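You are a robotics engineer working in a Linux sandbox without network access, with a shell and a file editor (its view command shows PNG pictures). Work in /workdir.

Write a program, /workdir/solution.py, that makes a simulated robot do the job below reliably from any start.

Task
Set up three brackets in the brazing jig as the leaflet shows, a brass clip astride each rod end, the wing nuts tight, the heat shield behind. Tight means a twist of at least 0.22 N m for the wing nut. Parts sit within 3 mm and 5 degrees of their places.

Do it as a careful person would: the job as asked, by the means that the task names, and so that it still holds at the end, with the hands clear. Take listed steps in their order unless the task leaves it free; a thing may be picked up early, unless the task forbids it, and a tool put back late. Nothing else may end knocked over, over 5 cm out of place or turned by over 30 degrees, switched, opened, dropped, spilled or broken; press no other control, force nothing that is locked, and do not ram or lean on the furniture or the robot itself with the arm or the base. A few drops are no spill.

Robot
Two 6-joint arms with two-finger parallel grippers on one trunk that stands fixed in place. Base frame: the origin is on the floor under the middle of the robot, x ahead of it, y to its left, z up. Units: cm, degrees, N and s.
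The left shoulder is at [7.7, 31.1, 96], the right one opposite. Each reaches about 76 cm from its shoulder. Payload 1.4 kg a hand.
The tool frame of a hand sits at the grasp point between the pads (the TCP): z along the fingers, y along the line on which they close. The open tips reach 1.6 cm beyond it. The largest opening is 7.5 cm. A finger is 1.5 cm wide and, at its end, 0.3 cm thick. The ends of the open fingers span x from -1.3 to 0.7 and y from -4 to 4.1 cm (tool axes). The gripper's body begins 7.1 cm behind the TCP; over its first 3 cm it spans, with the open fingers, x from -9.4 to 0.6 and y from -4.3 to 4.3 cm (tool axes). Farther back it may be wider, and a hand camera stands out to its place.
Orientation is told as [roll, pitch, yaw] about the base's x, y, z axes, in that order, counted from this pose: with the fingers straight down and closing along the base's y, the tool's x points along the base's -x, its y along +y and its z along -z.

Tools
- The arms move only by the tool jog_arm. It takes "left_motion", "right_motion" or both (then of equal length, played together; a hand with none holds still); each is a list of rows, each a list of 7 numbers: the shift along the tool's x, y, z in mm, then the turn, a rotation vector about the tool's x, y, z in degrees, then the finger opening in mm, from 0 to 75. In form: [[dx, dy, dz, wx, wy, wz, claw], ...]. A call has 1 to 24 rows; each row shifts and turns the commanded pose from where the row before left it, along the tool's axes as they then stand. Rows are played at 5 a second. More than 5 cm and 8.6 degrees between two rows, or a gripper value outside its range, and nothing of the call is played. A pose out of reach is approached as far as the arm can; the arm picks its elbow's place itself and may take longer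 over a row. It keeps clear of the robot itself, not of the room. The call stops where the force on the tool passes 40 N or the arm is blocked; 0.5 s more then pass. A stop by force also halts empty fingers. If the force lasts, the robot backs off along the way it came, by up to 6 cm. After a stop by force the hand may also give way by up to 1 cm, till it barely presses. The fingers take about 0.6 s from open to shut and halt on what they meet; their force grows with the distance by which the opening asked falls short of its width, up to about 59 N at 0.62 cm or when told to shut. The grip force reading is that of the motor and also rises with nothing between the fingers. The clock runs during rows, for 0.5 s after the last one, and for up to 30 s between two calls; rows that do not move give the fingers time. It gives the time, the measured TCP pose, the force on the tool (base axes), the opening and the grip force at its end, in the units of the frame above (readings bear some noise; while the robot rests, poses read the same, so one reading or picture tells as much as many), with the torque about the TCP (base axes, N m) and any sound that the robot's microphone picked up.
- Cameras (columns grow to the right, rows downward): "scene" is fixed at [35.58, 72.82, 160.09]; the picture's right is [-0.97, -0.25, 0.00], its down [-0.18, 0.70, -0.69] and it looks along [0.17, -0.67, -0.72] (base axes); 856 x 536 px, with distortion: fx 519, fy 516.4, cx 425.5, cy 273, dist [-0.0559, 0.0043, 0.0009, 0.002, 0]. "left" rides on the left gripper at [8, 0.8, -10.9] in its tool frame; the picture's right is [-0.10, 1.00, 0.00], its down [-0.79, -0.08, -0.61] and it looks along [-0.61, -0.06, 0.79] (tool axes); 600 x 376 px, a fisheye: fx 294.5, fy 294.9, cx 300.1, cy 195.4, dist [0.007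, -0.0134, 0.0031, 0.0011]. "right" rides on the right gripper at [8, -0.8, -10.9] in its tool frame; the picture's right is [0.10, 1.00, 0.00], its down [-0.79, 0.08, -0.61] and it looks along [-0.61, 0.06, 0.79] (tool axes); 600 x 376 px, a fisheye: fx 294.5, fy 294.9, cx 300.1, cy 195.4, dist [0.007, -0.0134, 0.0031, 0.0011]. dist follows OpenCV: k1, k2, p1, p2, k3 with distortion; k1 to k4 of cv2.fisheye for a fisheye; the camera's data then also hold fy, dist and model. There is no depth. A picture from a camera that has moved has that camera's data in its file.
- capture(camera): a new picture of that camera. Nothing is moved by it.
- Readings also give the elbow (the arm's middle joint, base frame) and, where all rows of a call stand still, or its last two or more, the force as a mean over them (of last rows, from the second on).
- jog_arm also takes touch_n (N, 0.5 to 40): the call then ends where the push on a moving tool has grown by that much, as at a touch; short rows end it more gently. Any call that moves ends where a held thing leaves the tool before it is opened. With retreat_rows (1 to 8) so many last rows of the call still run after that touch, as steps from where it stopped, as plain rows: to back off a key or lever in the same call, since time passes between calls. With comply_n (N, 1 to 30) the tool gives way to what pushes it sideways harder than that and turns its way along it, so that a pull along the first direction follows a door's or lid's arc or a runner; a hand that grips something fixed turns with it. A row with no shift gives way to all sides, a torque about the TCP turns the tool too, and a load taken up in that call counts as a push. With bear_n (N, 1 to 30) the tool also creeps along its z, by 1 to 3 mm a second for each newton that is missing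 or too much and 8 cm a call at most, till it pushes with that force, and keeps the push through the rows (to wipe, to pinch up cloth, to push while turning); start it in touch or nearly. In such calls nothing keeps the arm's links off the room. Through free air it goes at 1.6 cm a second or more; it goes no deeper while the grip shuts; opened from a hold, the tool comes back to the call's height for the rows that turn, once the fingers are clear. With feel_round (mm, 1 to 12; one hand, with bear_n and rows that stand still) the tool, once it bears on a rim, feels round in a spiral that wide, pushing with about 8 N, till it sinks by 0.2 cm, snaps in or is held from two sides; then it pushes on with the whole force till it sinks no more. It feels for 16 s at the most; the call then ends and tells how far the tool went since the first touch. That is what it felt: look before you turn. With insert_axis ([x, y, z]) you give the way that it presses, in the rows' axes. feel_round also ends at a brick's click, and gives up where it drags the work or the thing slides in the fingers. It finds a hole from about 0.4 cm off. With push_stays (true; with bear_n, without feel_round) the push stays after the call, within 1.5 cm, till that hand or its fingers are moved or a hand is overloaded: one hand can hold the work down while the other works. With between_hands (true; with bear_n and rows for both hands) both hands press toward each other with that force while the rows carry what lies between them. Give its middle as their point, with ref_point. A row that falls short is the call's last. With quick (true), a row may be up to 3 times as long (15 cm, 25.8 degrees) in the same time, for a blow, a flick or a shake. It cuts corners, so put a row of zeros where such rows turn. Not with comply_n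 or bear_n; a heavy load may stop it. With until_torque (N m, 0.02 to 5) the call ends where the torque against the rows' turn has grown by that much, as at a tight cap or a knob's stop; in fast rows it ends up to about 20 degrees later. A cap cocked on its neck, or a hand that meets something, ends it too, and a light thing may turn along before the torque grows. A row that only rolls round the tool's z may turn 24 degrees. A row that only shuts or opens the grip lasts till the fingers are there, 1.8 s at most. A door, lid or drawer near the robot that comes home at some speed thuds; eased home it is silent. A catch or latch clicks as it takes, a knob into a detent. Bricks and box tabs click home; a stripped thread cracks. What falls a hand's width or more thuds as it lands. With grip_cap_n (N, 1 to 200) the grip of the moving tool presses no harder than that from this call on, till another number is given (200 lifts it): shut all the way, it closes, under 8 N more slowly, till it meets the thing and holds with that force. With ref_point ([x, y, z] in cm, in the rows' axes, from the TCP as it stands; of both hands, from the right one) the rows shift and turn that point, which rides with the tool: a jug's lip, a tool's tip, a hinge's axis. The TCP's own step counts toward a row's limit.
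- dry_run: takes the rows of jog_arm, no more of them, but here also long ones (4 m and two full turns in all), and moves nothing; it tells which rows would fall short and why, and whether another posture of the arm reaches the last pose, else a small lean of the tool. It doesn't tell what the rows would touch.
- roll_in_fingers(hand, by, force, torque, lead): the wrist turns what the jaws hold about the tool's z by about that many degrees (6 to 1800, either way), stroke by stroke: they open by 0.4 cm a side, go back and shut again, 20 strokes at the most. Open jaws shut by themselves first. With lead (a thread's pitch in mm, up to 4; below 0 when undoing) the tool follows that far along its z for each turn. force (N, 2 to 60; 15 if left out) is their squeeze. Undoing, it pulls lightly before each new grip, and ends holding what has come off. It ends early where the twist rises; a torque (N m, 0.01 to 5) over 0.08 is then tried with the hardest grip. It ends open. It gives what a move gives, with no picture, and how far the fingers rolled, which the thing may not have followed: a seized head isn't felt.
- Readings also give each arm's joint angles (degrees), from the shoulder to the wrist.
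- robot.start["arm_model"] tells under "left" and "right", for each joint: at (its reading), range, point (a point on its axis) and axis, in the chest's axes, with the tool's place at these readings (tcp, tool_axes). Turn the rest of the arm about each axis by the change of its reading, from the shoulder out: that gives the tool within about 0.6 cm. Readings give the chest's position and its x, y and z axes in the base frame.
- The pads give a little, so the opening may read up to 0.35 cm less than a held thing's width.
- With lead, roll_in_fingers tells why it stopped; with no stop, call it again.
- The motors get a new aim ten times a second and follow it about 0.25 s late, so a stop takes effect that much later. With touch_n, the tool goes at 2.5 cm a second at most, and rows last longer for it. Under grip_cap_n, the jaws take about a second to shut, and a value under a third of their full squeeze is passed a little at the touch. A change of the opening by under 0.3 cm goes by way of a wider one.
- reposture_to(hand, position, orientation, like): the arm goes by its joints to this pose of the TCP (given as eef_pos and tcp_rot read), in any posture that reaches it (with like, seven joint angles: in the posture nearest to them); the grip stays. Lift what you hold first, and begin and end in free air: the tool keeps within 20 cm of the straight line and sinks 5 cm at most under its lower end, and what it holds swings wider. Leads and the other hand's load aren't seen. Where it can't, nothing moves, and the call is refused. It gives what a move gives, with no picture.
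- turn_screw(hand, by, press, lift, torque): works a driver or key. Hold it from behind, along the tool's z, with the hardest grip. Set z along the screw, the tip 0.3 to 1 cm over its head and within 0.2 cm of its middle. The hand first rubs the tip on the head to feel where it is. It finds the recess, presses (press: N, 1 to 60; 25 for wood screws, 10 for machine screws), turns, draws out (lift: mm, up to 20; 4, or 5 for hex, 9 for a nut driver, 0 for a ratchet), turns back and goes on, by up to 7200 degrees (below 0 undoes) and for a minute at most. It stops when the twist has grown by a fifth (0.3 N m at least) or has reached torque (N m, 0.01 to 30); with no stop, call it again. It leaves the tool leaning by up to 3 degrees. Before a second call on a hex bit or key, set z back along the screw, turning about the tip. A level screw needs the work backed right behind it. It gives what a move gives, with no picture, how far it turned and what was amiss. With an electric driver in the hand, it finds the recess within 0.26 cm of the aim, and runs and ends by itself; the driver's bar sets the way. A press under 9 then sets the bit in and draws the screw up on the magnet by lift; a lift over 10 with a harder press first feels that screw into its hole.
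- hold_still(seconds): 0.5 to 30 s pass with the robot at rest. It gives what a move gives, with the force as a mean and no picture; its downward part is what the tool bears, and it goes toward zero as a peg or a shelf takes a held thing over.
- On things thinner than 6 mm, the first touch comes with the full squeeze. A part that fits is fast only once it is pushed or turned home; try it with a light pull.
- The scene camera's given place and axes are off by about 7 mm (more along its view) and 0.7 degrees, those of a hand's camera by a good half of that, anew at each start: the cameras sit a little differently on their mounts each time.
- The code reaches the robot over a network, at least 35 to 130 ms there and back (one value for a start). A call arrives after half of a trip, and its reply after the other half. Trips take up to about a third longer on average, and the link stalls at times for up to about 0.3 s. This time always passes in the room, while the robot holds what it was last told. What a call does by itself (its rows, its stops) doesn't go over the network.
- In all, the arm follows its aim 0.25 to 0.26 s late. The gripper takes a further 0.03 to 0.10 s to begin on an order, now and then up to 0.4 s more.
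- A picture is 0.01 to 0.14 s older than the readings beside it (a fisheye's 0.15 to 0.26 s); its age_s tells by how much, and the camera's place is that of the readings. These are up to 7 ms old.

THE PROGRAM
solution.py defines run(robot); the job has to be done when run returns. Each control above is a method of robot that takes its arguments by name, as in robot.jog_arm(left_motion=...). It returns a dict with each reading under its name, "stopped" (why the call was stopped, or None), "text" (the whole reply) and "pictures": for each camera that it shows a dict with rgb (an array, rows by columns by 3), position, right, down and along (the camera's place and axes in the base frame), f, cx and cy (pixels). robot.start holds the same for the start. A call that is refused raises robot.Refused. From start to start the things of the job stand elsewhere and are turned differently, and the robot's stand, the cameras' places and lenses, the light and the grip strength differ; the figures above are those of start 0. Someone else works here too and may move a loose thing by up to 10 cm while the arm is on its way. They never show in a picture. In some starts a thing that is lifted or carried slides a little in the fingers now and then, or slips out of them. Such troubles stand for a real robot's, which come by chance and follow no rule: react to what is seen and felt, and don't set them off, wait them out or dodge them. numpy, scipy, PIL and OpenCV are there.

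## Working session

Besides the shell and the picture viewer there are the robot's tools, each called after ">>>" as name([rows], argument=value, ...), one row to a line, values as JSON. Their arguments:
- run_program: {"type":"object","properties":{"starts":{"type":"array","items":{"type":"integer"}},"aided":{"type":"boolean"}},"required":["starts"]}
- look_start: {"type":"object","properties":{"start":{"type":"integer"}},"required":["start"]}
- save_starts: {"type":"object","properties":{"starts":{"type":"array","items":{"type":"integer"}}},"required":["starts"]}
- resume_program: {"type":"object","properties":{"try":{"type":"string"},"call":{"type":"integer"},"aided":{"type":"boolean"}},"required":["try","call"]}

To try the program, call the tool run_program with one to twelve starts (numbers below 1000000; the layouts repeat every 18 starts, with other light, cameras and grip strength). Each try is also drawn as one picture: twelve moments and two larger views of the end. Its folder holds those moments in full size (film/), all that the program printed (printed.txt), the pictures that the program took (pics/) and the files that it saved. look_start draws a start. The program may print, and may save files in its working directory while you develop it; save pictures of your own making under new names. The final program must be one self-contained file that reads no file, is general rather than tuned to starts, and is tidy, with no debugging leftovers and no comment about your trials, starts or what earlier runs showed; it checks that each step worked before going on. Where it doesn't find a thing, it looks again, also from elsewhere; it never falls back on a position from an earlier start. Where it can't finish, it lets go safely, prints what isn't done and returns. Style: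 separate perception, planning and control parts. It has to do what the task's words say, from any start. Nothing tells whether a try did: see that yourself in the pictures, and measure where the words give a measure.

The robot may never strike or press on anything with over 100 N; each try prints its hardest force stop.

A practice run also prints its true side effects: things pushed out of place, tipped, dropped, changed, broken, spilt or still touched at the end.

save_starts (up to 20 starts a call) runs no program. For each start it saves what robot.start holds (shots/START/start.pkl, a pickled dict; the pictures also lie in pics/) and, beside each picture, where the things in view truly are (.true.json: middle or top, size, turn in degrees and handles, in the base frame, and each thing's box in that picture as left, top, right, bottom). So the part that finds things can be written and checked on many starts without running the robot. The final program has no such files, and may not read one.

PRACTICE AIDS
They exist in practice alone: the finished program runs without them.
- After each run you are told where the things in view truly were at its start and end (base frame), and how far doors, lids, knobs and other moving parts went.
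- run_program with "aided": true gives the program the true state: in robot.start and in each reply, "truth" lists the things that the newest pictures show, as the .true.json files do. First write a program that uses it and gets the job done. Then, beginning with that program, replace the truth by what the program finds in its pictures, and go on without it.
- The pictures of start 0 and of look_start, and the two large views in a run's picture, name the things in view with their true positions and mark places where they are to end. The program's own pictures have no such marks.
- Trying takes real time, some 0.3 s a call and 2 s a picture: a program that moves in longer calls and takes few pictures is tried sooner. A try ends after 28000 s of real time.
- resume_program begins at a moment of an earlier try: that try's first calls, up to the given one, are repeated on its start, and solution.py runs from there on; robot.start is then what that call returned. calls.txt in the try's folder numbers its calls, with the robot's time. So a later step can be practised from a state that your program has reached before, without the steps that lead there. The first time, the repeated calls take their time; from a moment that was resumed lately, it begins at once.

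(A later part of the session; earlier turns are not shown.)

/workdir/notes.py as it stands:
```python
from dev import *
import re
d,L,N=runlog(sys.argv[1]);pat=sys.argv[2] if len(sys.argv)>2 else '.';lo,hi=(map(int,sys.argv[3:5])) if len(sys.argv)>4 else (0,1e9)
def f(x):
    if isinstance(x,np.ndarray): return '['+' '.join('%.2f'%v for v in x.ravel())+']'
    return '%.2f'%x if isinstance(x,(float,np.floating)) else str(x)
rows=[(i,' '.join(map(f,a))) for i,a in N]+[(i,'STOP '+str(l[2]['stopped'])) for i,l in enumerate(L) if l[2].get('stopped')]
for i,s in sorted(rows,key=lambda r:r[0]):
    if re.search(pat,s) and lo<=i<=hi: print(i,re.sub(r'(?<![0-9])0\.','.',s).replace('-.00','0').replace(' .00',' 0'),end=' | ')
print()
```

```bash
cd /workdir && cat src/g_control.py
```

```text
# =============================================================================
# Control: moving an arm by its joints, and looking
# =============================================================================

class Trouble(Exception):
    """A step did not work, and the arm is free to try again."""


class OutOfReach(Trouble):
    """The arm cannot bring what it holds to its goal."""


class Arm:
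    """Drives one arm. Its aim is kept as joint angles, since friction makes each joint trail on its own.

    A joint rests short of its aim by its lag, so the aim is led in the sense in which the joint is to move.
    """

    LAG = np.array([0.06, 0.25, 0.12, 0.68, 0.58, 0.65])
    STIFFNESS = np.array([80.0, 80.0, 80.0, 10.0, 10.0, 10.0])
    PARKED = np.array([15.0, -25.0, 100.0, 75.0, 0.0, 0.0])
    FAST, BRISK, SLOW, GENTLE = 1.0, 0.5, 0.2, 0.07

    def __init__(self, robot, world, side):
        self.robot, self.world, self.side = robot, world, side
        self.hand = world.hands[side]
        self.aim, self.claw, self.reply, self.stop = None, 7.5, None, ""
        self.lead = np.zeros(6)
        self.parked = False

    @property
    def readings(self):
        return self.hand.joints.readings

    @property
    def tool(self):
        return self.hand.tool.pose

    @property
    def held(self):
        return next((thing for thing in self.world.things if thing.parent is self.hand.tool), None)

    @property
    def load(self):
        return WEIGHTS[self.held.kind] if self.held else 0.0

    def give(self, joints, point, force):
        """How far the aim has to lie beyond some joint angles for a point of the tool frame to exert a force."""
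        twists = joint_twists(joints)
        levers = np.degrees(twists[:3]) + np.cross(twists[3:].T, carry(tool_pose(joints), point)).T
        return np.degrees(force @ levers / 100 / self.STIFFNESS)

    def bearing(self, joints, force):
        """As give, for a force upward on the held part or else at the finger tips."""
        held = self.held
        return self.give(joints, carry(held.local, held.shape.middle) if held else PAD[0], force * Z)

    def call(self, name, **arguments):
        try:
            self.reply = getattr(self.robot, name)(**arguments)
        except self.robot.Refused as refusal:
            raise Trouble(f"the {self.side} arm refused a move: {refusal}")
        self.stop = self.reply["stopped"] or ""
        for hand in self.world.hands.values():
            hand.take(self.reply)

    def check_grip(self):
        held = self.held
        if held and (self.hand.opening < self.claw + 0.08 or "left the tool" in self.stop):
            self.world.lose(held)
            raise Trouble(f"a {held.kind} slipped out of the fingers")

    def reposture(self, joints):
        """Go straight to some joint angles; this also tells what the aim is."""
        tool = tool_pose(joints)
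        angles = Rotation.from_matrix(tool[:3, :3] @ DOWN.T).as_euler("xyz", degrees=True)
        self.call("reposture_to", hand=self.side, position=(tool[:3, 3] + SHOULDERS[self.side]).tolist(),
                  orientation=angles.tolist())
        self.aim = np.array(joints, float)

    def recover(self):
        """After a stop the aim is no longer known; set it anew where the arm is."""
        stop, self.aim = self.stop, np.clip(self.readings, JOINT_LIMITS[0] + 1, JOINT_LIMITS[1] - 1)
        note("recover", stop[:60])
        with contextlib.suppress(Trouble):
            self.reposture(self.aim + self.bearing(self.aim, self.load))
        self.stop = stop

    def play(self, aims, claw=None, **options):
        """Play one row for each aim, or more if it is far. Tells whether all were played."""
        self.claw = self.claw if claw is None else float(np.clip(claw, 0, 7.5))
        self.parked = False
        aims = np.clip(aims, JOINT_LIMITS[0] + 1, JOINT_LIMITS[1] - 1)
        tools, longest = [tool_pose(self.aim)], 2.9 if options.get("quick") else 0.97
        for a, b in zip([self.aim, *aims], aims):
            pace = max(distance(tool_pose(a), tool_pose(b)) / 5.0, angle_between(tool_pose(a), tool_pose(b)) / 8.6)
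            count = math.ceil(1.3 * pace / longest) if pace > longest else 1
            tools += [tool_pose(aim) for aim in np.linspace(a, b, count + 1)[1:]]
        rows = [[*(pose_step(inverse(a) @ b) * (10, 10, 10, 1, 1, 1)).tolist(), 10 * self.claw]
                for a, b in zip(tools, tools[1:])]
        for first in range(0, len(rows), 24):
            self.call("jog_arm", **{self.side + "_motion": rows[first:first + 24]}, **options)
            played = not self.stop and "short by" not in self.reply["text"]
            if not played:
                break
        self.aim = aims[-1]
        if not played:
            self.recover()
        self.check_grip()
        return played

    def glide(self, legs, claw=None):
        """Pass through (readings, speed) legs, easing in and out."""
        aims, last = [self.aim], self.readings
        for goal, speed in legs:
            share = np.clip((goal - last) / 1.0, -1, 1)
            self.lead = share * self.LAG + (1 - np.abs(share)) * self.lead
            tools = [tool_pose(last + (goal - last) * share) for share in np.linspace(0, 1, 7)]
            pace = max(max(distance(a, b) / 4.2, angle_between(a, b) / 7.4) for a, b in zip(tools, tools[1:]))
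            count = max(1, math.ceil(6 * pace / speed))
            way = [last + (goal - last) * k / count for k in range(len(aims) > 1, count + 1)]
            aims += [joints + self.lead + self.bearing(joints, self.load) for joints in way]
            last = goal
        ease = 4 if max(speed for _, speed in legs) > self.SLOW else 2
        aims = np.array([aims[0]] * (ease - 1) + aims + [aims[-1]] * (ease - 1))
        return self.play([aims[k:k + ease].mean(0) for k in range(1, len(aims) - ease + 1)], claw)

    def line(self, start, tool, speed):
        """Legs that take the tool straight from where some readings have it to a pose."""
        first = self.hand.tool_at(start)
        count = math.ceil(max(distance(first, tool) / 4.0, 1))
        return [(self.hand.readings_for(between(first, tool, (k + 1) / count))[0], speed) for k in range(count)]

    def reach(self, tool, speed=SLOW, claw=None):
        return self.glide(self.line(self.readings, tool, speed), claw)

    def rise(self, height, claw=None):
        return self.reach(self.hand.tool_at(raised(self.hand, self.readings, self.tool[2, 3] + height)), claw=claw)

    def swing(self, tools, claw=None, press=0.0, **options):
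        """Set the fingers, then pass through tool poses, one in each row, pressing down with some force."""
        way = [self.readings] + [self.hand.readings_for(tool)[0] for tool in tools]
        aims = [b + np.clip(b - a, -1, 1) * self.LAG + self.bearing(b, -press) for a, b in zip(way, way[1:])]
        return self.play([self.aim] * (claw is not None) + aims, claw, **options)

    def bear_on(self, where, pushes):
        """Bring the held part slowly to a pose at which some of its points exert forces."""
        held = self.held
        joints = self.hand.readings_for(where @ inverse(held.local))[0]
        aim = joints + self.bearing(joints, self.load)
        aim += sum(self.give(joints, carry(held.local, point), force) for point, force in pushes)
        return self.play([*np.linspace(self.aim, aim, 9)[1:], aim, aim])

    def creep(self, shift):
        """Move the aim by a small step, whatever the tool touches."""
        first, count = self.hand.tool_at(self.aim), 1 + math.ceil(np.linalg.norm(shift) / 0.4)
        return self.play([self.hand.readings_for(shifted(first, shift * (k + 1) / count))[0] for k in range(count)])

    def relax(self):
        """Stop pressing."""
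        return self.play([self.readings.copy()])

    def sink(self, miss, entry, tolerance, press=0.8):
        """Go down in steps till miss(), the way that is left to a goal, has no depth; tell how far the aim has run ahead.

        It goes on below the height entry over the goal only when it is in line to within a tolerance.
        Where it is held up it presses by the joints, since a lower aim alone would also push outward.
        """
        pressed, blocked = 0.0, False
        for step in range(16):
            way = miss()
            height, aside = -way[2], np.linalg.norm(way[:2])
            room = height - entry
            if height < 0.06 or pressed > press + (0.0 if blocked else 0.8):
                break
            if blocked:
                drop = 0.3
            elif room < -0.25:
                drop = min(height + 0.03, 0.7)
            elif aside < tolerance + 0.015 * step and room < 0.6:
                drop = min(height, max(room, 0) + 0.45)
            else:
                drop = np.clip(room - 0.25, 0.0, 0.8)
            if blocked:
                played = self.play([self.aim + self.bearing(self.readings, -0.5)] * 2)
            else:
                played = self.creep(np.r_[0.6 * way[:2], -drop])
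            if not played:
                break
            sunk = height + miss()[2]
            pressed += drop - sunk
            blocked = drop > 0.25 and sunk < 0.45 * drop and height - sunk < entry + 0.3
            note("sink", -miss(), pressed)
        return pressed

    def drag(self, shift):
        """Move what the fingers hold along the table, with as much force as that takes."""
        start, length, ahead = self.tool, np.linalg.norm(shift), unit(shift)
        gone, step, pull = 0.0, 1.0, 1.5
        for _ in range(25):
            goal = min(gone + step, length)
            joints = self.hand.readings_for(shifted(start, goal * ahead))[0]
            if not self.play(list(np.linspace(self.aim, joints + self.give(joints, PAD[0], pull * ahead), 5)[1:])):
                break
            before, gone = gone, (self.tool - start)[:3, 3] @ ahead
            step, pull = np.clip(1.0 + gone - before, 1.0, 3.0), pull + 1.1 * (goal - gone)
            note("drag", gone, pull, pose_step(inverse(start) @ self.tool))
            if gone > length - 0.4 or pull > 15:
                break
        self.relax()

    def travel(self, tool, claw=None):
        """Rise, swing over everything and come down to a pose."""
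        hand, goal, held = self.hand, self.hand.readings_for(tool)[0], self.held
        points = np.r_[finger_points(hand.opening), finger_points(claw or hand.opening), BODY_POINTS]
        if held:
            points = np.r_[points, carry(held.local, held.shape.samples[0][::5])]
        for _ in range(2):
            if np.abs(self.aim - self.readings).max() > 3.0:
                note("resync", self.aim - self.readings)
                self.reposture(self.readings + self.bearing(self.readings, 0.5))
            first, last = route(hand, self.world.terrain(), self.readings, goal, points)
            legs = self.line(self.readings, hand.tool_at(first), self.BRISK) + [(last, self.FAST)]
            if self.glide(legs + self.line(last, tool, self.BRISK), claw):
                if distance(self.tool, tool) > 2.5:
                    note("resync", pose_step(inverse(tool) @ self.tool))
                    self.reposture(goal)
                return
            self.rise(5.0)
        raise Trouble(f"the {self.side} arm is blocked")

    def park(self):
        """Go up and back, out of the other arm's way."""
        joints = self.PARKED * (1 if self.side == "left" else -1, 1, 1, 1, 1, 1)
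        if not self.parked:
            if self.aim is not None:
                self.travel(self.hand.tool_at(joints))
            self.reposture(joints)
        self.parked = True

    def set_claw(self, claw):
        return self.play([self.aim] * 2, claw)

    def view(self):
        """Come to rest and take a picture."""
        self.call("hold_still", seconds=0.5)
        if self.stop:
            self.recover()
        self.check_grip()
        return View(self.robot.capture(camera=self.side)["pictures"][self.side], self.hand)
```

```bash
cd /workdir && cat src/h_job.py
```

```text
# =============================================================================
# Control: finding, taking and placing parts
# =============================================================================

class Scout:
    """Takes the hand cameras to where they see what is needed."""

    BOARDS = {"left": "sheet board", "right": "rod board"}
    STOCK = {"left": ("sheet", "clip", "shield"), "right": ("rod", "strap", "nut")}
    # Spots ahead of the jig's middle and toward a board's side, with a turn of the hand toward the jig.
    ROUND_THE_JIG = ((-16, 46, 0), (-17, 13, 0), (16, 20, 25), (-2, 48, 0), (-19, 30, 0), (0, 0, 0), (-17, -10, 0),
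                     (16, 40, 0), (-6, -34, 0))

    def __init__(self, world, arms):
        self.world, self.arms = world, arms

    def use(self, side):
        """One arm, with the other one parked."""
        for other, arm in self.arms.items():
            if other != side:
                arm.park()
        return self.arms[side]

    def look(self, arm):
        """A view from where an arm is, with the arm's errors corrected by it."""
        view = arm.view()
        self.world.follow_fingers(view)
        self.world.follow_fixtures(view)
        return view

    def look_at(self, side, spot, near, turn=0.0, level=84.0):
        arm = self.use(side)
        tool = viewpoint(arm.hand, self.world.terrain(), np.array(spot, float), near, turn, level)
        if tool is None:
            return None
        arm.travel(tool, 7.5)
        return self.look(arm)

    def find_fixture(self, side, kind, spot, height, ys, yaws):
        for turn, ahead, near in ((0, 0, 34), (20, 8, 38), (-20, -6, 30), (0, 4, 42)):
            view = self.look_at(side, spot + ahead * X, near, turn, 93.0)
            if view and self.world.find_fixture(view, kind, height, (36, 72), ys, yaws):
                return
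        raise Trouble(f"the {kind} was not found")

    def survey(self):
        """Find the jig, the boards and what lies on them; this also calibrates both arms."""
        world = self.world
        for arm in self.arms.values():
            arm.park()
        self.find_fixture("left", "jig", np.array([50.0, 0.0, JIG_TOP]), JIG_TOP, (-18, 18), [0])
        for side, sign in (("right", -1), ("left", 1)):
            self.look_at(side, world.jig.centre, 26, 0, 91.0)
            beside = world.jig.pose[:3, 3] + (-5, 34 * sign, BOARD - JIG_TOP)
            self.find_fixture(side, self.BOARDS[side], beside, BOARD, (beside[1] - 12, beside[1] + 12), [-4, 0, 4])
            board = world.all(self.BOARDS[side])[0]
            for ahead in (8, -1, -10):
                view = self.look_at(side, carry(board.pose, ahead * X), 20)
                if view:
                    world.follow_parts(view)
                    for kind in filter(self.missing, self.STOCK[side]):
                        world.discover(view, kind, carry(board.pose, ahead * X), (9, 12), [UPRIGHT])

    def missing(self, kind):
        return KINDS[kind][0] > sum(thing.seat is not None or thing.merit > 0.58 for thing in self.world.all(kind))

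    def spots(self, kind):
        """Where to look for a part that has not been seen, the likelier places first, each with a turn of the hand."""
        side = "left" if kind in self.STOCK["left"] else "right"
        sign, jig = 1 if side == "left" else -1, self.world.jig.pose[:3, 3]
        board = self.world.all(self.BOARDS[side])[0]
        on_board = [(carry(board.pose, ahead * X), 0) for ahead in (-7, 7)]
        round_it = [(jig + (x, sign * y, 0), -sign * turn) for x, y, turn in self.ROUND_THE_JIG]
        spots = round_it[:5] + on_board + round_it[5:] if kind == "strap" else on_board + round_it
        return spots + [(spot, 30 * sign if turn == 0 else 0) for spot, turn in spots]

    def side_for(self, spot):
        return "left" if spot[1] > self.world.jig.centre[1] else "right"

    def look_closely(self, thing):
        """Check how a loose part lies."""
        view, thing.revised = self.look_at(self.side_for(thing.centre), thing.centre, 15), False
        if view:
            self.world.reconsider(view, thing)

    def search(self, kind, spots):
        """Look at spots in turn till a part of a kind shows."""
        world = self.world
        for spot, turn in spots:
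            spot = np.r_[spot[:2], world.terrain().at(spot)]
            view = self.look_at(self.side_for(spot), spot, 22, turn, 86.0)
            if view:
                world.follow_parts(view)
                for attitudes in [UPRIGHT], KINDS[kind][2][1:]:
                    found = world.discover(view, kind, spot, (24, 24) if kind == "strap" else (12, 12), attitudes, True)
                    for thing in found:
                        if thing.merit < 0.72:
                            self.look_closely(thing)
                    if found and any(thing in world.things for thing in found):
                        return True
                    if found:
                        break
        return False

    def search_near(self, thing):
        """Look for a part round the place where it was lost."""
        aside = ((0, 0, 0), (-6, 0, 30), (0, 8, -30), (0, -8, 30), (6, 0, -30))
        return self.search(thing.kind, [(thing.centre + (x, y, 0), turn) for x, y, turn in aside])

    def sits(self, arm, thing, seat):
        """Whether a part is seen on a seat, from where an arm is or else from a better place."""
        if self.world.sits(self.look(arm), thing, seat):
            return True
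        view = self.look_at(arm.side, thing.centre, 14, 20)
        return view is not None and self.world.sits(view, thing, seat)


class Slider:
    """Slides the boards along the table."""

    def __init__(self, world, scout):
        self.world, self.scout = world, scout
        self.homes = {}

    def shift_board(self, board, goal):
        """Take a board by a rib and slide it till its middle is at a goal."""
        world, handle = self.world, HANDLES[board.kind]
        for _ in range(3):
            shift = (goal - board.pose[:3, 3]) * (1, 1, 0)
            grip = board_grip(world, board, shift) if np.linalg.norm(shift) > 1.2 else None
            if grip is None:
                break
            arm = self.scout.use(handle.side)
            arm.travel(shifted(board.pose @ grip, Handler.HOVER * Z), handle.opening)
            self.scout.look(arm)
            arm.reach(shifted(board.pose @ grip, 0.1 * Z))
            arm.set_claw(handle.width - 0.58)
            note("handle", arm.hand.opening)
            if abs(arm.hand.opening - handle.width) < 0.35:
                start = arm.tool
                arm.drag(shift)
                world.slide(board, arm.tool @ inverse(start), start)
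            arm.set_claw(handle.opening)
            arm.rise(Handler.HOVER)
            self.scout.look_at(handle.side, board.centre, 28)
            note("board", board.pose[:3, 3], yaw_of(board.pose))
        return np.linalg.norm((goal - board.pose[:3, 3])[:2]) < 2.0

    def draw(self, board, ahead):
        """Draw a board near, if what lies some way ahead of its middle is far to reach."""
        self.homes.setdefault(board, board.pose[:3, 3].copy())
        self.shift_board(board, board.pose[:3, 3] + board_shift(self.world, board, ahead))

    def restore(self, board):
        """Put a board back where it stood. Tells if it is there."""
        return board not in self.homes or self.shift_board(board, self.homes[board])


class Handler:
    """Takes a part and puts it down."""

    HOVER = 2.5
    SQUEEZE = 0.4
    SLIDE = spread_of((0.4, 0.02, 0.4), (1.5, 8.0, 1.5))
    # How far above its place a part first meets the jig.
    ENTRY = {"sheet": 1.0, "rod": 1.1, "clip": 0.6, "strap": 2.15, "nut": 0.48}
    # From how far above its place it finds its own way.
    ENOUGH = {"sheet": 0.55, "shield": 0.6}
    # Where to aim, try by try: toward the wrist, since a part that is pressed skids away from it, and sideways.
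    AIMS = ((0.06, 0), (0.03, 0), (0.2, 0), (-0.12, 0), (0.05, 0.17), (0.05, -0.17))

    def __init__(self, world, scout):
        self.world, self.scout = world, scout

    def approach(self, thing, leg):
        """Bring the open fingers round a part; they are lined up before they pass its top."""
        world, arm = self.world, self.scout.use(leg.side)
        planned, grasp = thing.pose, inverse(thing.pose) @ leg.tool
        top = carry(planned, thing.shape.corners)[:, 2].max()
        entry = min(top - carry(leg.tool, finger_points(leg.opening))[:, 2].min(), 1.3)
        arm.travel(shifted(leg.tool, self.HOVER * Z), leg.opening)
        for height, shift in ((entry + 0.45, 0.8), (0.0, 1.0)):
            if not world.reconsider(self.scout.look(arm), thing):
                raise Trouble(f"a {thing.kind} is not where it was seen")
            if distance(thing.pose @ grasp, planned @ grasp) > shift or angle_between(thing.pose, planned) > 10 * shift:
                raise Trouble(f"a {thing.kind} lies otherwise than it seemed")
            if height:
                arm.reach(shifted(thing.pose @ grasp, height * Z))

        def miss():
            return carry(thing.pose @ grasp, PAD[0]) - carry(arm.tool, PAD[0])

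        pressed = arm.sink(miss, entry, 0.2, 0.4)
        if miss()[2] < -0.25:
            pressed = arm.sink(miss, entry, 0.2, 0.4)
        if is_rolled(thing, leg.tool):
            # The lower finger stays on the table as it closes.
            arm.swing([shifted(thing.pose @ grasp, -0.15 * Z)] * 2, press=0.8)
            note("rolled", miss())
        elif pressed > 0.3:
            arm.relax()
        return arm

    def pick(self, thing, leg):
        world, arm, kind, width = self.world, self.approach(thing, leg), thing.kind, leg.grasp.width
        rolled = is_rolled(thing, leg.tool)
        arm.set_claw({"clip": 0.6, "shield": 0.5}.get(kind, width - self.SQUEEZE))
        opening = arm.hand.opening
        note("grip", kind, width, opening, arm.reply[arm.side + "_grip_force"], pose_step(inverse(thing.pose @ leg.grasp.tool) @ arm.tool))
        if opening < arm.claw + 0.12:
            arm.set_claw(leg.opening)
            arm.rise(self.HOVER)
            raise Trouble(f"the fingers missed a {kind}")
        crosswise = kind == "clip" and tilt_of(thing.pose) < 15 and (opening > 1.035) != (width > 1.1)
        world.take_hold(arm.hand, thing, leg.grasp.tool if opening < width + 0.07 or crosswise else None)
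        if crosswise:
            thing.turn_axes(flat_pose(0, 0, 0, 90))
        if rolled:
            thing.loosen(spread_of(0.15, 10.0), pose(carry(arm.tool, PAD[0])))
        arm.rise(self.HOVER + (kind == "shield"))
        self.check_hold(arm, thing)
        return arm

    def check_hold(self, arm, thing):
        """Look where a held part is now; it may have slid in the fingers."""
        view = self.scout.look(arm)
        thing.loosen(spread_of((0.03, 0.01, 0.03), (0.1, 0.7, 0.1)), arm.tool)
        if thing.kind == "shield":
            fit = self.world.follow(view, thing, 0.6)
        elif thing.kind == "clip":
            # It is too small to show how far from the camera it is, so it is taken to slide only up or down.
            down = np.r_[0.4 * arm.tool[2, :3], 0, 0, 0]
            doubt = spread_of((0.05, 0.02, 0.05), (1.5, 8.0, 1.5)) + np.outer(down, down)
            fit = self.world.follow_widely(view, thing, doubt, pose(thing.centre, arm.tool[:3, :3]))
        else:
            fit = self.world.follow_widely(view, thing, self.SLIDE, arm.tool)
        note("held", thing.kind, fit and fit.merit, pose_step(thing.local))

    def insert(self, arm, thing, local, entry, aims):
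        """Bring a held part down to a pose of the jig's frame and leave it pressed there."""
        jig = self.world.jig

        def tool_for(height):
            return shifted(jig.pose @ local, height * Z + aside) @ inverse(thing.local)

        def miss():
            way = (jig.pose @ local - thing.pose)[:3, 3]
            return way + aside * np.clip(-way[2] / min(entry, 0.6), 0, 1)

        def check_reach():
            if arm.hand.readings_for(tool_for(0))[1] < -1:
                raise OutOfReach(f"the place of a {thing.kind} is out of reach")

        aside = np.zeros(3)
        check_reach()
        arm.travel(tool_for(entry + 2.2))
        self.check_hold(arm, thing)
        for inward, sideways in aims:
            wristward = unit((arm.hand.base.pose - arm.tool)[:3, 3] * (1, 1, 0))
            aside = inward * wristward + sideways * np.cross(Z, wristward)
            for _ in range(3):
                check_reach()
                arm.reach(tool_for(entry + 0.7))
                self.check_hold(arm, thing)
                note("miss", -miss(), pose_step(inverse(jig.pose @ local) @ thing.pose)[3:])
                if np.linalg.norm(miss()[:2]) < 0.5 and angle_between(thing.pose, jig.pose @ local) < 2.5:
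                    break
            arm.sink(miss, entry, 0.1)
            self.check_hold(arm, thing)
            note("down", pose_step(inverse(jig.pose @ local) @ thing.pose))
            if -miss()[2] < self.ENOUGH.get(thing.kind, 0.25) and angle_between(thing.pose, jig.pose @ local) < 7:
                return
            arm.reach(tool_for(entry + 1.5))
            thing.loosen(0.1 * self.SLIDE, arm.tool)
            self.check_hold(arm, thing)
        raise Trouble(f"a {thing.kind} would not go in")

    def release(self, arm, thing):
        if np.abs(arm.aim - arm.readings).max() > 1.0:
            arm.relax()
        self.world.let_go(thing, self.world.jig)
        arm.set_claw(opening_for(arm.hand.opening + 0.1))
        arm.rise(self.HOVER)

    def bring(self, arm, thing, goal):
        """Bring a held part down on a level spot, or onto a seat where it is not to stay."""
        local = inverse(self.world.jig.pose) @ goal
        if any(distance(local, seat) < 0.3 for seat in seats(thing.kind)):
            self.insert(arm, thing, local, self.ENTRY.get(thing.kind, 2.8), self.AIMS)
        else:
            self.insert(arm, thing, local, 2.0 if thing.kind == "shield" else 0.1, self.AIMS[:1])

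    def put_back(self, arm, thing, origin, tool):
        """Let go of a held part where it was taken, or else with the hand where it was then."""
        try:
            self.bring(arm, thing, origin)
        except Trouble:
            if not arm.held:
                raise
            arm.travel(shifted(tool, (self.HOVER + 1) * Z))
            arm.sink(lambda: (tool - arm.tool)[:3, 3], self.HOVER, 1.0, 0.4)
        self.release(arm, thing)
        self.world.reconsider(self.scout.look(arm), thing)

    def onward(self, arm, thing, leg, goal):
        """Where to bring a part that has been taken: as was planned, unless it lies otherwise in the fingers."""
        as_planned = alike(thing.kind, thing.local, inverse(leg.grasp.tool), 0.35, 8)
        as_planned &= angle_between(thing.local, inverse(leg.grasp.tool)) < 90
        if not as_planned or arm.hand.readings_for(leg.goal @ inverse(thing.local))[1] < 1:
            leg = Carrier(self.world, thing).best(goal)
        if leg is None:
            raise Trouble(f"a {thing.kind} is held awkwardly")
        return leg.goal

    def start_thread(self, arm, nut):
        """Twist a held nut onto its stud, as far as the arm can follow."""
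        foot, tools = nut.pose[:3, 3], []
        upright = pose(foot, rot(Z, yaw_of(nut.pose))) @ inverse(nut.local)
        for angle in range(7, 120, 7):
            tools.append(turned(upright, rot(Z, -angle), foot))
        free = np.isfinite(tool_costs(arm.hand, self.world.terrain(), np.array(tools), *np.full((2, len(tools)), arm.hand.opening + 1.2)))
        note("twist", 7 * np.r_[free, False].argmin())
        arm.swing(tools[:max(np.r_[free, False].argmin(), 8)], press=0.6, until_torque=0.4)

    def deliver(self, arm, thing, leg, place):
        """Bring a held part to a place of the jig's frame, or else down on the way there. Tells which."""
        seat = self.world.jig.pose @ place
        goal = self.onward(arm, thing, leg, seat)
        if distance(goal, seat) > 0.1:
            self.bring(arm, thing, goal)
            return False
        self.insert(arm, thing, inverse(self.world.jig.pose) @ goal, self.ENTRY[thing.kind], self.AIMS)
        return True

    def move(self, thing, leg, index):
        """Take a part and put it on a seat, or down on the way there."""
        world, kind, origin, place = self.world, thing.kind, thing.pose, landing(thing.kind, index)
        local, arm = inverse(world.jig.pose) @ leg.goal, self.pick(thing, leg)
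        try:
            try:
                final = self.deliver(arm, thing, leg._replace(goal=world.jig.pose @ local), place)
            except OutOfReach:
                note("trouble", "plan anew")
                final = self.deliver(arm, thing, leg._replace(goal=world.jig.pose @ local), place)
        except Trouble:
            if arm.held:
                self.put_back(arm, thing, origin, leg.tool)
            raise
        if final and kind == "nut":
            self.start_thread(arm, thing)
        self.release(arm, thing)
        if not final:
            world.reconsider(self.scout.look(arm), thing)
        elif self.scout.sits(arm, thing, place):
            thing.seat = index
        else:
            raise Trouble(f"a {kind} does not sit right")
```

```bash
cd /workdir && cat src/i_job.py; cat devlog.py caselog.py xa.py xc.py ed.py
```

```text
# =============================================================================
# Control: the wing nuts, the heat shield and the whole job
# =============================================================================

class Tightener:
    """Runs a wing nut down stroke by stroke, with the hand swinging round the stud."""

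    TORQUE = 0.5
    LIFT = 2.0

    def __init__(self, world, scout):
        self.world, self.scout = world, scout

    def gauge(self, arm, nut, seat, expected):
        """How high a nut is seen over its seat; None if it is not seen on its stud."""
        jig = self.world.jig
        poses = [jig.pose @ seat @ flat_pose(0, 0, expected, yaw) for yaw in range(0, 180, 15)]
        seen = self.world.choose(self.scout.look(arm), nut, poses, spread_of(0.1, 4.0))
        *aside, height = (inverse(jig.pose @ seat) @ nut.pose)[:3, 3]
        note("nut", pose_step(inverse(jig.pose @ seat) @ nut.pose), tilt_of(nut.pose))
        return height if seen and np.linalg.norm(aside) < 0.25 else None

    def tighten(self, nut):
        world, seat, height = self.world, seats("nut")[nut.seat], THREAD
        sweep = best_sweep(world, nut, carry(world.jig.pose @ seat, np.zeros(3)))
        if sweep is None:
            raise Trouble("a nut is out of reach")
        arm = self.scout.use(sweep.side)

        def grip(azimuth, lift=0.0):
            return nut_grip(carry(world.jig.pose @ seat, (max(height, 0) + lift) * Z), azimuth, sweep.tilt)

        def way_to(azimuth, step, lift=0.0):
            now = yaw_of(arm.tool @ pose(turn=DOWN))
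            return [grip(angle, lift) for angle in np.linspace(now, azimuth, 2 + int(abs(now - azimuth) / step))]

        def twist(step, claw=None, **options):
            arm.swing(way_to(sweep.last, step)[1:], claw, until_torque=self.TORQUE, **options)
            note("stroke", arm.hand.opening, yaw_of(arm.tool @ pose(turn=DOWN)), arm.reply[arm.side + "_moment"][2])
            return "torque grew" in arm.stop

        arm.travel(grip(sweep.first, self.LIFT), NUT_OPENING)
        firm, doubts = False, 0
        for stroke in range(45):
            if firm or stroke % 4 == 0:
                seen = self.gauge(arm, nut, seat, max(height, 0))
                if firm and seen is not None and seen < 0.15:
                    return
                height, doubts = height if seen is None else seen, doubts + (firm or seen is None)
                if doubts > 3:
                    break
            arm.reach(grip(sweep.first))
            firm = twist(12, 0.0, quick=True) and twist(5)
            height -= 0.05
            arm.set_claw(NUT_OPENING)
            back = way_to(sweep.first, 18, self.LIFT)
            arm.swing([between(arm.tool, back[0], 0.5), back[0], *back, back[-1]], quick=True)
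        raise Trouble("a nut would not run down tight")


class Shielder:
    """Stands the heat shield in the forks."""

    def __init__(self, world, scout, handler):
        self.world, self.scout, self.handler = world, scout, handler

    def right(self, arm, shield, plan):
        """Push a shield that leans in the forks upright with the near finger, so that it drops in."""
        jig = self.world.jig
        first, start = arm.tool, near_tip(arm.tool, 1.3)
        self.world.let_go(shield, jig)
        for share, opening in ((0.3, 2.3), (0.65, 2.8), (1.0, RIGHTING_OPENING)):
            last = jig.pose @ righting_tool(plan.grip, plan.last_lean, opening)
            tool = between(first, last, share)
            tip = start + share * (near_tip(last, opening) - start)
            arm.reach(shifted(tool, tip - near_tip(tool, opening)), 1.5 * Arm.GENTLE, opening)
            note("right", carry(inverse(jig.pose), near_tip(arm.tool, opening)))
        for _ in range(3):
            short = near_tip(last, opening) - near_tip(arm.tool, opening)
            if short[0] > 0.1:
                arm.creep(short)
        arm.reach(shifted(arm.tool, 3.5 * unit(Z - arm.tool[:3, 2])))
        shield.restart(jig.pose @ seats("shield")[0], spread_of(*PLAY["shield"]))

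    def lower(self, arm, shield, lean):
        """Put one end into its fork and push it against the wall there, so that the other end clears its own."""
        jig, end = self.world.jig, 1 if arm.side == "left" else -1
        level, tipped, corner = in_forks(lean), one_end_in_forks(lean, end), end * SHIELD_END * Y
        entry = 2.74 - carry(level, shield.shape.corners)[:, 2].min()
        self.handler.insert(arm, shield, shifted(tipped, -0.45 * end * Y), entry, Handler.AIMS)
        arm.bear_on(jig.pose @ tipped, [(corner, 4 * end * Y - 2 * Z)])
        note("wall", pose_step(inverse(jig.pose @ tipped) @ shield.pose))
        arm.bear_on(jig.pose @ level, [(corner, 3 * end * Y - 1.5 * Z), (-corner, -Z)])
        note("level", pose_step(inverse(jig.pose @ level) @ shield.pose))
        arm.bear_on(jig.pose @ level, [(corner, -0.5 * Z), (-corner, -0.5 * Z)])
        self.handler.check_hold(arm, shield)
        note("level", pose_step(inverse(jig.pose @ level) @ shield.pose))

    def push_home(self, shield):
        """Push the raised end of a cocked shield off the wall of its fork."""
        world, end = self.world, 1 if shield.local[2, 1] > 0 else -1
        push = end_push(world, shield, end)
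        if push is None:
            raise Trouble("the shield is cocked, and its raised end is out of reach")
        arm, touch, inward = self.scout.use(push[0]), inverse(shield.pose) @ push[1], -end * world.jig.pose[:3, 1]
        arm.travel(shifted(shield.pose @ touch, 2.0 * Z - 1.2 * inward), 0.0)
        world.follow(self.scout.look(arm), shield)
        arm.reach(shifted(shield.pose @ touch, -0.6 * inward))
        lap = end * (inverse(world.jig.pose) @ shield.pose)[1, 3]
        joints = arm.hand.readings_for(shifted(shield.pose @ touch, max(lap, 0.2) * inward))[0]
        aim = joints + arm.give(joints, PAD[0], 2.0 * inward)
        arm.play([*np.linspace(arm.aim, aim, 9)[1:], aim, aim])
        note("push", end, lap, pose_step(inverse(shield.pose @ touch) @ arm.tool))
        arm.reach(shifted(arm.tool, -1.5 * inward))

    def carry_over(self, shield):
        """Take the shield out of its holders and put it into the forks."""
        world, handler = self.world, self.handler
        plan, origin = plan_shield(world, shield), shield.pose
        if plan is None:
            raise Trouble("the shield is out of reach")
        note("shield", plan.side, plan.grip[:3, 3], plan[2:])
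        tool = leaned(shield.pose, plan.first_lean, SHIELD_TOP - 1) @ plan.grip
        arm = handler.pick(shield, Leg(plan.side, Grasp(plan.grip, 1.2, 0.0), tool, 3.0, None, 0.0))
        save(JOBS[-1])
        try:
            self.lower(arm, shield, plan.lean)
        except Trouble:
            if arm.held:
                handler.put_back(arm, shield, origin, tool)
            raise
        if plan.lean > 5:
            self.right(arm, shield, plan)
        else:
            handler.release(arm, shield)
        save(JOBS[-1])

    def locate(self, shield):
        """See whether the shield stands in the forks or in its holders, first where it was last."""
        world = self.world
        jig, board = world.jig, world.all("sheet board")[0]
        places = [(jig, [seats("shield")[0], cocked(1), cocked(-1)]), (board, [IN_HOLDERS])]
        places.sort(key=lambda place: distance(place[0].pose @ place[1][0], shield.pose))
        for (fixture, poses), turn in itertools.product(places, (-15, 15)):
            view = self.scout.look_at("left", carry(fixture.pose @ poses[0], shield.shape.middle), 24, turn)
            if view and world.recognise(view, shield, fixture, poses, spread_of((0.1, 0.25 if fixture is jig else 1.2, 0.1), 1.0)):
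                return fixture
        raise Trouble("the shield stands neither in its holders nor in the forks")

    def set_up(self, shield):
        world, problem = self.world, "the shield would not sit"
        for _ in range(7):
            in_jig = self.locate(shield) is world.jig
            note("shield seen", in_jig, pose_step(shield.local))
            if in_jig and alike("shield", shield.local, seats("shield")[0], 0.28, 2.5):
                shield.seat = 0
                return
            try:
                if in_jig:
                    self.push_home(shield)
                else:
                    self.carry_over(shield)
            except Trouble as trouble:
                note("trouble", str(trouble))
                problem = str(trouble)
        raise Trouble(problem)


class Job:
    """The steps of the leaflet."""

    def __init__(self, robot):
        self.world = World(robot.start)
        self.arms = {side: Arm(robot, self.world, side) for side in SHOULDERS}
        self.scout = Scout(self.world, self.arms)
        self.handler = Handler(self.world, self.scout)
        self.tightener = Tightener(self.world, self.scout)
        self.shielder = Shielder(self.world, self.scout, self.handler)
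        self.slider = Slider(self.world, self.scout)
        self.undone = {}

    def next_move(self, kind, index):
        """A loose part and the first leg of its way to a seat."""
        world, spots, checked = self.world, iter(self.scout.spots(kind)), []
        while True:
            move = next_leg(world, kind, world.jig.pose @ landing(kind, index))
            if move is not None:
                return move
            doubted = [thing for thing in world.loose(kind) if thing not in checked]
            if doubted:
                checked.append(doubted[0])
                self.scout.look_closely(doubted[0])
            elif not self.scout.search(kind, spots):
                raise Trouble(f"a {kind} lies out of reach" if world.loose(kind) else f"no further {kind} was found")

    def fill(self, kind, index):
        """Bring a part to one seat."""
        save(self)
        for _ in range(10):
            thing, leg = self.next_move(kind, index)
            note("leg", kind, index, leg.side, leg.cost, thing.centre, 180 - tilt_of(leg.tool), leg.grasp.width)
            try:
                self.handler.move(thing, leg, index)
            except Trouble as trouble:
                note("trouble", str(trouble))
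                thing.failures += 1
            if thing.seat is not None:
                return thing
            if thing not in self.world.things:
                self.scout.search_near(thing)
        raise Trouble(f"a {kind} would not sit")

    def step(self, kind):
        """One step of the leaflet, at each station where the steps before it were done."""
        for index, seat in enumerate(seats(kind)):
            station = station_of(seat)
            if station in self.undone or any(thing.seat == index for thing in self.world.all(kind)):
                continue
            try:
                thing = self.fill(kind, index)
                if kind == "nut":
                    save(self)
                    self.tightener.tighten(thing)
                if kind == "sheet" and self.world.loose(kind):
                    self.slider.draw(self.world.all("sheet board")[0], PEDESTALS[-1] - 1.5)
            except Trouble as trouble:
                self.undone[station] = f"from its {kind} on: {trouble}"

    def inspect(self, *kinds):
        """Look over the stations again; gives the parts that are no longer seen on their seats."""
        world, amiss = self.world, []
        for station, y in STATION_NAMES.items():
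            doubted = [thing for thing in world.all(*kinds)
                       if thing.seat is not None and station_of(seats(thing.kind)[thing.seat]) == station]
            for turn in (0, 25):
                view = doubted and self.scout.look_at("left" if y > -1 else "right", carry(world.jig.pose, (-3, y, 1)), 16, turn)
                if view:
                    doubted = [thing for thing in doubted if not world.sits(view, thing, seats(thing.kind)[thing.seat])]
            amiss += doubted
        note("amiss", [thing.kind for thing in amiss])
        return amiss

    def mend_clips(self):
        for _ in range(2):
            amiss = self.inspect("clip")
            if not amiss:
                return
            for clip in amiss:
                clip.seat = None
            self.step("clip")

    def do(self):
        self.scout.survey()
        for kind in ("sheet", "rod", "clip"):
            self.step(kind)
        self.mend_clips()
        self.step("strap")
        self.slider.restore(self.world.all("rod board")[0])
        self.step("nut")
        self.mend_clips()
        save(self)
        try:
            self.slider.draw(self.world.all("sheet board")[0], IN_HOLDERS[0, 3] + 3.0)
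            self.shielder.set_up(self.world.all("shield")[0])
        except Trouble as trouble:
            self.undone["the heat shield"] = str(trouble)
        save(self)
        for thing in self.inspect("sheet", "rod", "clip", "strap"):
            self.undone.setdefault(station_of(seats(thing.kind)[thing.seat]), f"its {thing.kind} seems out of place")

    def tidy(self):
        """Put the boards back and take the hands away."""
        for board in self.world.all(*HANDLES):
            if not self.slider.restore(board):
                self.undone["the " + board.kind] = "it is not back in its place"
        for arm in self.arms.values():
            arm.park()


def run(robot):
    job = Job(robot)
    for part in (job.do, job.tidy):
        try:
            part()
        except Trouble as trouble:
            job.undone["the job" if part == job.do else "tidying up"] = str(trouble)
    for what, why in job.undone.items():
        print(f"Not done: {what}, {why}.")
    if not job.undone:
        print("The three brackets are set up, the nuts are tight and the shield stands behind them.")


import pickle, time, traceback, os
LIVE = '/workdir/live/%d_%d' % (time.time() % 100000, os.getpid()); T0 = time.time()
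def live(*a):
    try:
        with open(LIVE + '.txt', 'a') as f: print(len(ROBOT.log) - 1, '%.0f/%.0f' % (next((l[2]['clock'] for l in ROBOT.log[::-1] if 'clock' in l[2]), 0), time.time() - T0), *a, file=f)
    except OSError: pass
np.set_printoptions(precision=2, suppress=True, linewidth=200)
class Logged:
    def __init__(s, robot):
        s._r, s.start, s.Refused = robot, robot.start, robot.Refused
        s.log = [('start', {}, s.thin(robot.start))]
    def thin(s, r):
        r = dict(r)
        if r.get('pictures'): r['pictures'] = {k: {a: b for a, b in v.items() if a != 'rgb'} for k, v in r['pictures'].items()}
        return r
    def __getattr__(s, n):
        def f(**k):
            if len(s.log) > globals().get('MAXCALLS', 1e9): raise SystemError('enough')
            if os.path.exists('/workdir/live/STOP') or os.path.exists(LIVE + '.stop'): raise SystemError('stop')
            snap(s)
            r = getattr(s._r, n)(**k); s.log.append((n, k, s.thin(r)))
            if r.get('stopped'): live('STOP', r['stopped'])
            return r
        return f
NOTES, STATES, BASE, JOBS, SNAPS = [], {}, [0], [], {}
_init = Job.__init__
def _remember(self, robot): _init(self, robot); JOBS.append(self)
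Job.__init__ = _remember
def snap(s):
    if JOBS and s.log[-1][0] == 'capture':
        W = JOBS[-1].world; h = W.hands[s.log[-1][1]['camera']]
        SNAPS[len(s.log) - 1] = (h.side, h.camera.pose, h.tool.pose, h.opening, [(t.kind, t.pose) for t in W.things])
def note(*a):
    NOTES.append((len(ROBOT.log) - 1, a)); live(*a)
def _ids(robot):
    ids = {id(v): ('shape', k) for k, v in SHAPES.items()}; ids[id(robot)] = ('robot', 0)
    ids.update({id(v): ('class', k) for k, v in globals().items() if isinstance(v, type) and k[0].isupper() and k != 'Rotation'})
    return ids
def dumps(J):
    import io, copyreg
    f = io.BytesIO(); ids = _ids(J.arms['left'].robot)
    class P(pickle.Pickler):
        def persistent_id(s, o): return ids.get(id(o))
    for a in J.arms.values(): a.reply = a.reply and {k: v for k, v in a.reply.items() if k != 'pictures'}
    P(f).dump(J); return f.getvalue()
def save(J):
    if 'ROBOT' in globals(): STATES[BASE[0] + len(ROBOT.log) - 1] = dumps(J); note('saved', BASE[0] + len(ROBOT.log) - 1)
def restore(robot, run, call):
    import io, glob
    class U(pickle.Unpickler):
        def persistent_load(s, p): return SHAPES[p[1]] if p[0] == 'shape' else robot if p[0] == 'robot' else globals()[p[1]]
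    BASE[0] = call
    JOBS.append(U(io.BytesIO(pickle.load(open(glob.glob('/workdir/runs/' + run + '/states.pkl')[0], 'rb'))[call])).load())
    return JOBS[-1]
def truth(name, near):
    T = [t for l in ROBOT.log[-1:] for t in l[2].get('truth', []) if name in t['name']]
    T = min(T, key=lambda t: np.linalg.norm(np.array(t['centre']) - near), default=None)
    return T and np.array([*T['centre'], T['yaw'], T['tilt']], float)
def run(robot):
    global ROBOT
    ROBOT = Logged(robot); t = time.time(); c = time.process_time()
    live('begin', os.getcwd(), robot.start['left_eef_pos'])
    try: main(ROBOT)
    except SystemError: pass
    except Exception: traceback.print_exc(limit=-4)
    snap(ROBOT); pickle.dump(SNAPS, open('snaps.pkl', 'wb'))
    pickle.dump((ROBOT.log, NOTES), open('log.pkl', 'wb')); pickle.dump(STATES, open('states.pkl', 'wb'))
    print('real %.0f cpu %.0f calls %d' % (time.time() - t, time.process_time() - c, len(ROBOT.log)))

CASES, _depth = [], [0]
def _record(name):
    inner = getattr(World, name)
    def outer(self, view, *args):
        if not _depth[0]:
            import io, zlib
            f = io.BytesIO(); ids = {id(v): ('shape', k) for k, v in SHAPES.items()}
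            ids.update({id(v): ('class', k) for k, v in globals().items() if isinstance(v, type) and k[0].isupper() and k != 'Rotation'})
            class P(pickle.Pickler):
                def persistent_id(s, o): return ids.get(id(o))
            P(f).dump((self, args))
            with open('cases.bin', 'ab') as out: pickle.dump((len(ROBOT.log) - 1, name, getattr(args[0], 'kind', args[0]) if args else '', zlib.compress(f.getvalue(), 1)), out)
        _depth[0] += 1
        try: return inner(self, view, *args)
        finally: _depth[0] -= 1
    setattr(World, name, outer)
for _n in ('follow_widely', 'follow_held', 'reconsider', 'sits', 'choose', 'discover', 'follow_parts'):
    if hasattr(World, _n): _record(_n)
def main(robot): run_job(robot)
MAXCALLS=32
def main(robot):
    J=restore(robot,*FROM);W=J.world;J.slider=Slider(W,J.scout)
    for t in W.all('strap'):
        if t.centre[0]<60: t.seat=9
    try: J.fill('strap',2)
    except Trouble as e: print(e)
    J.slider.restore(W.all('rod board')[0])
FROM=('033_start7',135)
def sub(f,a,b,c=1):
    f='/workdir/'+f if '/' in f or f.endswith('.py') else __import__('glob').glob('/workdir/src/'+f+'_*.py')[0]
    s=open(f).read(); assert a in s,(f,a); open(f,'w').write(s.replace(a,b,c))
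def cut(f,a,b,new):
    "replace from the start of a up to (not including) b; b=None: to the end"
    f='/workdir/'+f if '/' in f or f.endswith('.py') else __import__('glob').glob('/workdir/src/'+f+'_*.py')[0]
    s=open(f).read(); i=s.index(a); j=len(s) if b is None else s.index(b,i+1); open(f,'w').write(s[:i]+new+s[j:])
```

```bash
cd /workdir && for r in 200 201 203 204 206 207 208 209; do echo == $r; python3 notes.py 039_start$r '^(shield|wall|level|right|push)' | cut -c1-150; done; python3 t59.py 039 | tail -50
```

```text
== 200
954 shield seen False [13.20 -.01 .04 .29 -.15 .08] | 954 shield left [.00 4.12 7.58] (0, 0, 4) | 985 wall [.35 .21 .01 -.93 .28 .73] | 986 level [.24
== 201
1097 shield seen False [13.17 -.02 .06 .10 .11 -.01] | 1097 shield left [.00 4.12 7.58] (0, 14, 20) | 1132 wall [.39 .12 .17 -1.76 .12 .02] | 1133 lev
== 203
1425 shield seen False [13.15 .02 .05 .16 .30 .21] | 1425 shield left [.00 -.35 7.55] (4, 42, 54) | 1454 wall [.44 .53 -.24 -.82 -.19 .72] | 1455 leve
== 204
1132 shield seen False [13.18 -.01 .03 .12 .22 .15] | 1132 shield left [.00 .12 7.58] (2, 20, 28) | 1161 wall [.33 .49 -.02 -.94 -.31 .53] | 1162 leve
== 206
919 shield seen False [13.16 .03 .05 -.18 .10 -.11] | 919 shield left [.00 .12 7.58] (2, 20, 28) | 952 wall [.16 .34 .98 -1.31 1.51 1.33] | 953 level 
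== 207
906 shield seen False [13.20 -.04 .04 -.16 -.25 -.19] | 906 shield left [.00 4.12 7.58] (0, 12, 18) | 937 wall [.40 .29 .13 -1.26 .30 .60] | 938 level
== 208
1018 shield seen False [13.20 .02 .05 -.11 .12 .20] | 1018 shield left [.00 .12 7.58] (4, 38, 52) | 1047 wall [.48 .62 -.05 -1.56 .44 1.24] | 1048 lev
== 209
961 shield seen False [13.15 0 .03 .10 .40 .32] | 961 shield left [.00 .12 7.58] (2, 24, 34) | 988 wall [.50 .59 -.12 -.78 -.01 1.09] | 989 level [.32
201 367 r tilt 16 az    0 down -0.03 sits -0.01 z 0.02 drift [0.02 0.  ] m 0.85 rel [ 0.   -0.07] 2 w 1.0
201 397 l tilt 27 az    1 down  0.11 sits  0.30 z 0.13 drift [ 0.01 -0.08] m 0.86 rel [0.07 0.14] 2 w 1.0
201 429 r tilt 16 az   -0 down -0.01 sits  0.05 z 0.04 drift [ 0.01 -0.  ] m 0.83 rel [ 0.04 -0.14] 2 w 1.0
201 461 l tilt 22 az    1 down  0.00 sits  0.28 z 0.18 drift [0. 0.] m 0.80 rel [0.08 0.23] 3 w 1.0
201 495 l tilt 24 az    0 down -0.03 sits  0.03 z 0.08 drift [-0.02  0.03] m 0.78 rel [ 0.05 -0.04] 2 w 1.0
201 533 l tilt 21 az    0 down -0.17 sits -0.21 z -0.03 drift [0.06 0.05] m 0.86 rel [-0.01  0.04] 2 w 1.0
203 452 r tilt 63 az   -1 down  0.35 sits -0.03 z 0.09 drift [-0.04 -0.08] m 0.68 rel [0.02 0.04] 2 w 1.0
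203 511 r tilt 47 az   -0 down  0.04 sits  0.15 z 0.04 drift [-0.13 -0.02] m 0.84 rel [-0.01  0.05] 2 w 1.0
203 546 l tilt 50 az    2 down -0.02 sits -0.05 z 0.04 drift [-0.09 -0.02] m 0.55 rel [0.05 0.12] 2 w 1.0
203 573 l tilt 40 az    1 down  0.02 sits  0.22 z 0.04 drift [-0. -0.] m 0.76 rel [0.05 0.07] 3 w 1.0
203 603 l tilt 38 az    1 down  0.12 sits  0.38 z 0.12 drift [ 0.02 -0.01] m 0.75 rel [0.09 0.08] 2 w 1.0
203 637 l tilt 31 az    0 down -0.11 sits -0.02 z 0.05 drift [-0.   -0.04] m 0.72 rel [0.02 0.01] 2 w 1.0
203 699 l tilt 26 az    1 down  0.14 sits  0.50 z 0.14 drift [ 0.03 -0.01] m 0.75 rel [-0.05  0.05] 2 w 1.0
203 732 l tilt 26 az    1 down  0.06 sits  0.14 z 0.03 drift [ 0.04 -0.01] m 0.81 rel [0.04 0.06] 2 w 1.0
203 773 r tilt 16 az   -0 down -0.01 sits -0.01 z -0.01 drift [0.01 0.01] m 0.84 rel [ 0.04 -0.01] 2 w 1.0
204 284 l tilt 46 az    0 down  0.18 sits  0.26 z 0.06 drift [-0.   -0.01] m 0.82 rel [ 0.   -0.02] 2 w 1.0
204 319 r tilt 16 az    1 down -0.04 sits -0.04 z 0.02 drift [0.   0.01] m 0.85 rel [0.01 0.06] 2 w 1.0
204 356 l tilt 32 az    1 down -0.04 sits  0.24 z 0.19 drift [-0.06 -0.02] m 0.85 rel [0.1  0.17] 3 w 1.0
204 386 l tilt 23 az    1 down -0.04 sits -0.11 z -0.04 drift [0.03 0.03] m 0.71 rel [-0.02  0.05] 2 w 1.0
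204 415 l tilt 16 az    0 down  0.05 sits  0.10 z 0.07 drift [-0.02 -0.01] m 0.90 rel [-0.04 -0.05] 2 w 1.0
204 442 l tilt 16 az    0 down  0.07 sits  0.13 z 0.04 drift [ 0.01 -0.  ] m 0.88 rel [ 0.03 -0.02] 2 w 1.0
204 481 l tilt 20 az    0 down  0.00 sits  0.03 z 0.10 drift [0.03 0.03] m 0.85 rel [ 0.05 -0.05] 2 w 1.0
204 527 r tilt 24 az   -1 down  0.15 sits  0.24 z 0.06 drift [0.01 0.01] m 0.78 rel [0.07 0.1 ] 2 w 1.0
204 572 r tilt 22 az   -0 down  0.08 sits  0.09 z 0.05 drift [0.02 0.01] m 0.86 rel [0.01 0.04] 2 w 1.0
206 243 r tilt 57 az   -1 down  0.13 sits  0.27 z 0.04 drift [ 0.12 -0.22] m 0.72 rel [0.   0.02] 2 w 1.0
206 273 r tilt 15 az   -0 down  0.01 sits -0.04 z -0.01 drift [0.01 0.01] m 0.87 rel [0.01 0.05] 3 w 1.0
206 303 l tilt 57 az    1 down  0.00 sits  0.05 z 0.01 drift [-0.  0.] m 0.74 rel [-0.02 -0.08] 2 w 1.0
206 329 l tilt 36 az    0 down  0.02 sits  0.11 z 0.08 drift [ 0.01 -0.02] m 0.82 rel [-0.01 -0.07] 2 w 1.0
206 356 l tilt 26 az    0 down  0.09 sits  0.21 z 0.06 drift [-0.01 -0.02] m 0.86 rel [ 0.13 -0.05] 2 w 1.0
206 383 l tilt 16 az    0 down  0.00 sits  0.13 z 0.12 drift [-0.   -0.01] m 0.82 rel [ 0.   -0.09] 2 w 1.0
206 416 l tilt 16 az    0 down  0.01 sits  0.06 z 0.04 drift [ 0.02 -0.01] m 0.83 rel [ 0.07 -0.02] 2 w 1.0
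207 267 r tilt 21 az    0 down  0.06 sits  0.14 z 0.06 drift [0.02 0.03] m 0.75 rel [ 0.01 -0.11] 2 w 1.0
207 307 l tilt 58 az   -1 down -0.07 sits -0.13 z -0.01 drift [0.17 0.05] m 0.67 rel [0.01 0.25] 3 w 1.0
207 337 l tilt 35 az    1 down  0.14 sits  0.19 z 0.02 drift [0.04 0.01] m 0.87 rel [0.21 0.17] 2 w 1.0
207 366 l tilt 24 az    0 down  0.07 sits  0.12 z 0.08 drift [0. 0.] m 0.90 rel [ 0.09 -0.09] 2 w 1.0
207 396 l tilt 17 az    0 down  0.04 sits  0.07 z 0.05 drift [ 0.01 -0.01] m 0.88 rel [ 0.05 -0.09] 2 w 1.0
207 423 l tilt 19 az    0 down  0.04 sits  0.09 z 0.05 drift [0.07 0.04] m 0.87 rel [ 0.03 -0.23] 2 w 1.0
208 350 r tilt 41 az   -0 down  0.12 sits  0.31 z 0.08 drift [-0.04 -0.02] m 0.76 rel [ 0.02 -0.03] 2 w 1.0
208 383 r tilt 22 az    0 down  0.01 sits  0.09 z 0.04 drift [ 0.02 -0.  ] m 0.88 rel [ 0.05 -0.01] 2 w 1.0
208 445 r tilt 42 az   -1 down  0.29 sits  0.49 z 0.11 drift [-0.06 -0.02] m 0.70 rel [0.06 0.  ] 2 w 1.0
208 478 r tilt 21 az   -0 down  0.16 sits  0.31 z 0.03 drift [ 0.01 -0.  ] m 0.76 rel [0.09 0.06] 3 w 1.0
208 511 r tilt 21 az   -0 down -0.08 sits -0.08 z 0.00 drift [0.03 0.01] m 0.88 rel [0.   0.06] 3 w 1.0
208 548 l tilt 62 az   -0 down  0.03 sits  0.16 z 0.10 drift [-0.05 -0.09] m 0.57 rel [0.03 0.06] 2 w 1.0
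208 577 l tilt 45 az   -0 down  0.05 sits  0.05 z 0.03 drift [ 0.01 -0.  ] m 0.58 rel [0.11 0.04] 2 w 1.0
209 265 l tilt 56 az    1 down  0.08 sits  0.16 z 0.01 drift [-0. -0.] m 0.73 rel [0.16 0.12] 2 w 1.0
209 292 l tilt 45 az    0 down -0.01 sits  0.15 z 0.04 drift [0.03 0.  ] m 0.83 rel [0.09 0.  ] 2 w 1.0
209 320 l tilt 31 az    0 down  0.00 sits  0.02 z -0.00 drift [ 0.01 -0.03] m 0.88 rel [0.13 0.  ] 2 w 1.0
209 347 l tilt 26 az    0 down  0.03 sits  0.06 z -0.00 drift [ 0.   -0.01] m 0.92 rel [-0.01 -0.07] 2 w 1.0
209 375 l tilt 17 az    0 down  0.03 sits  0.06 z 0.06 drift [ 0.02 -0.  ] m 0.91 rel [ 0.01 -0.03] 2 w 1.0
209 402 l tilt 16 az    0 down -0.01 sits  0.04 z 0.04 drift [-0.   -0.01] m 0.86 rel [ 0.02 -0.11] 2 w 1.0
```

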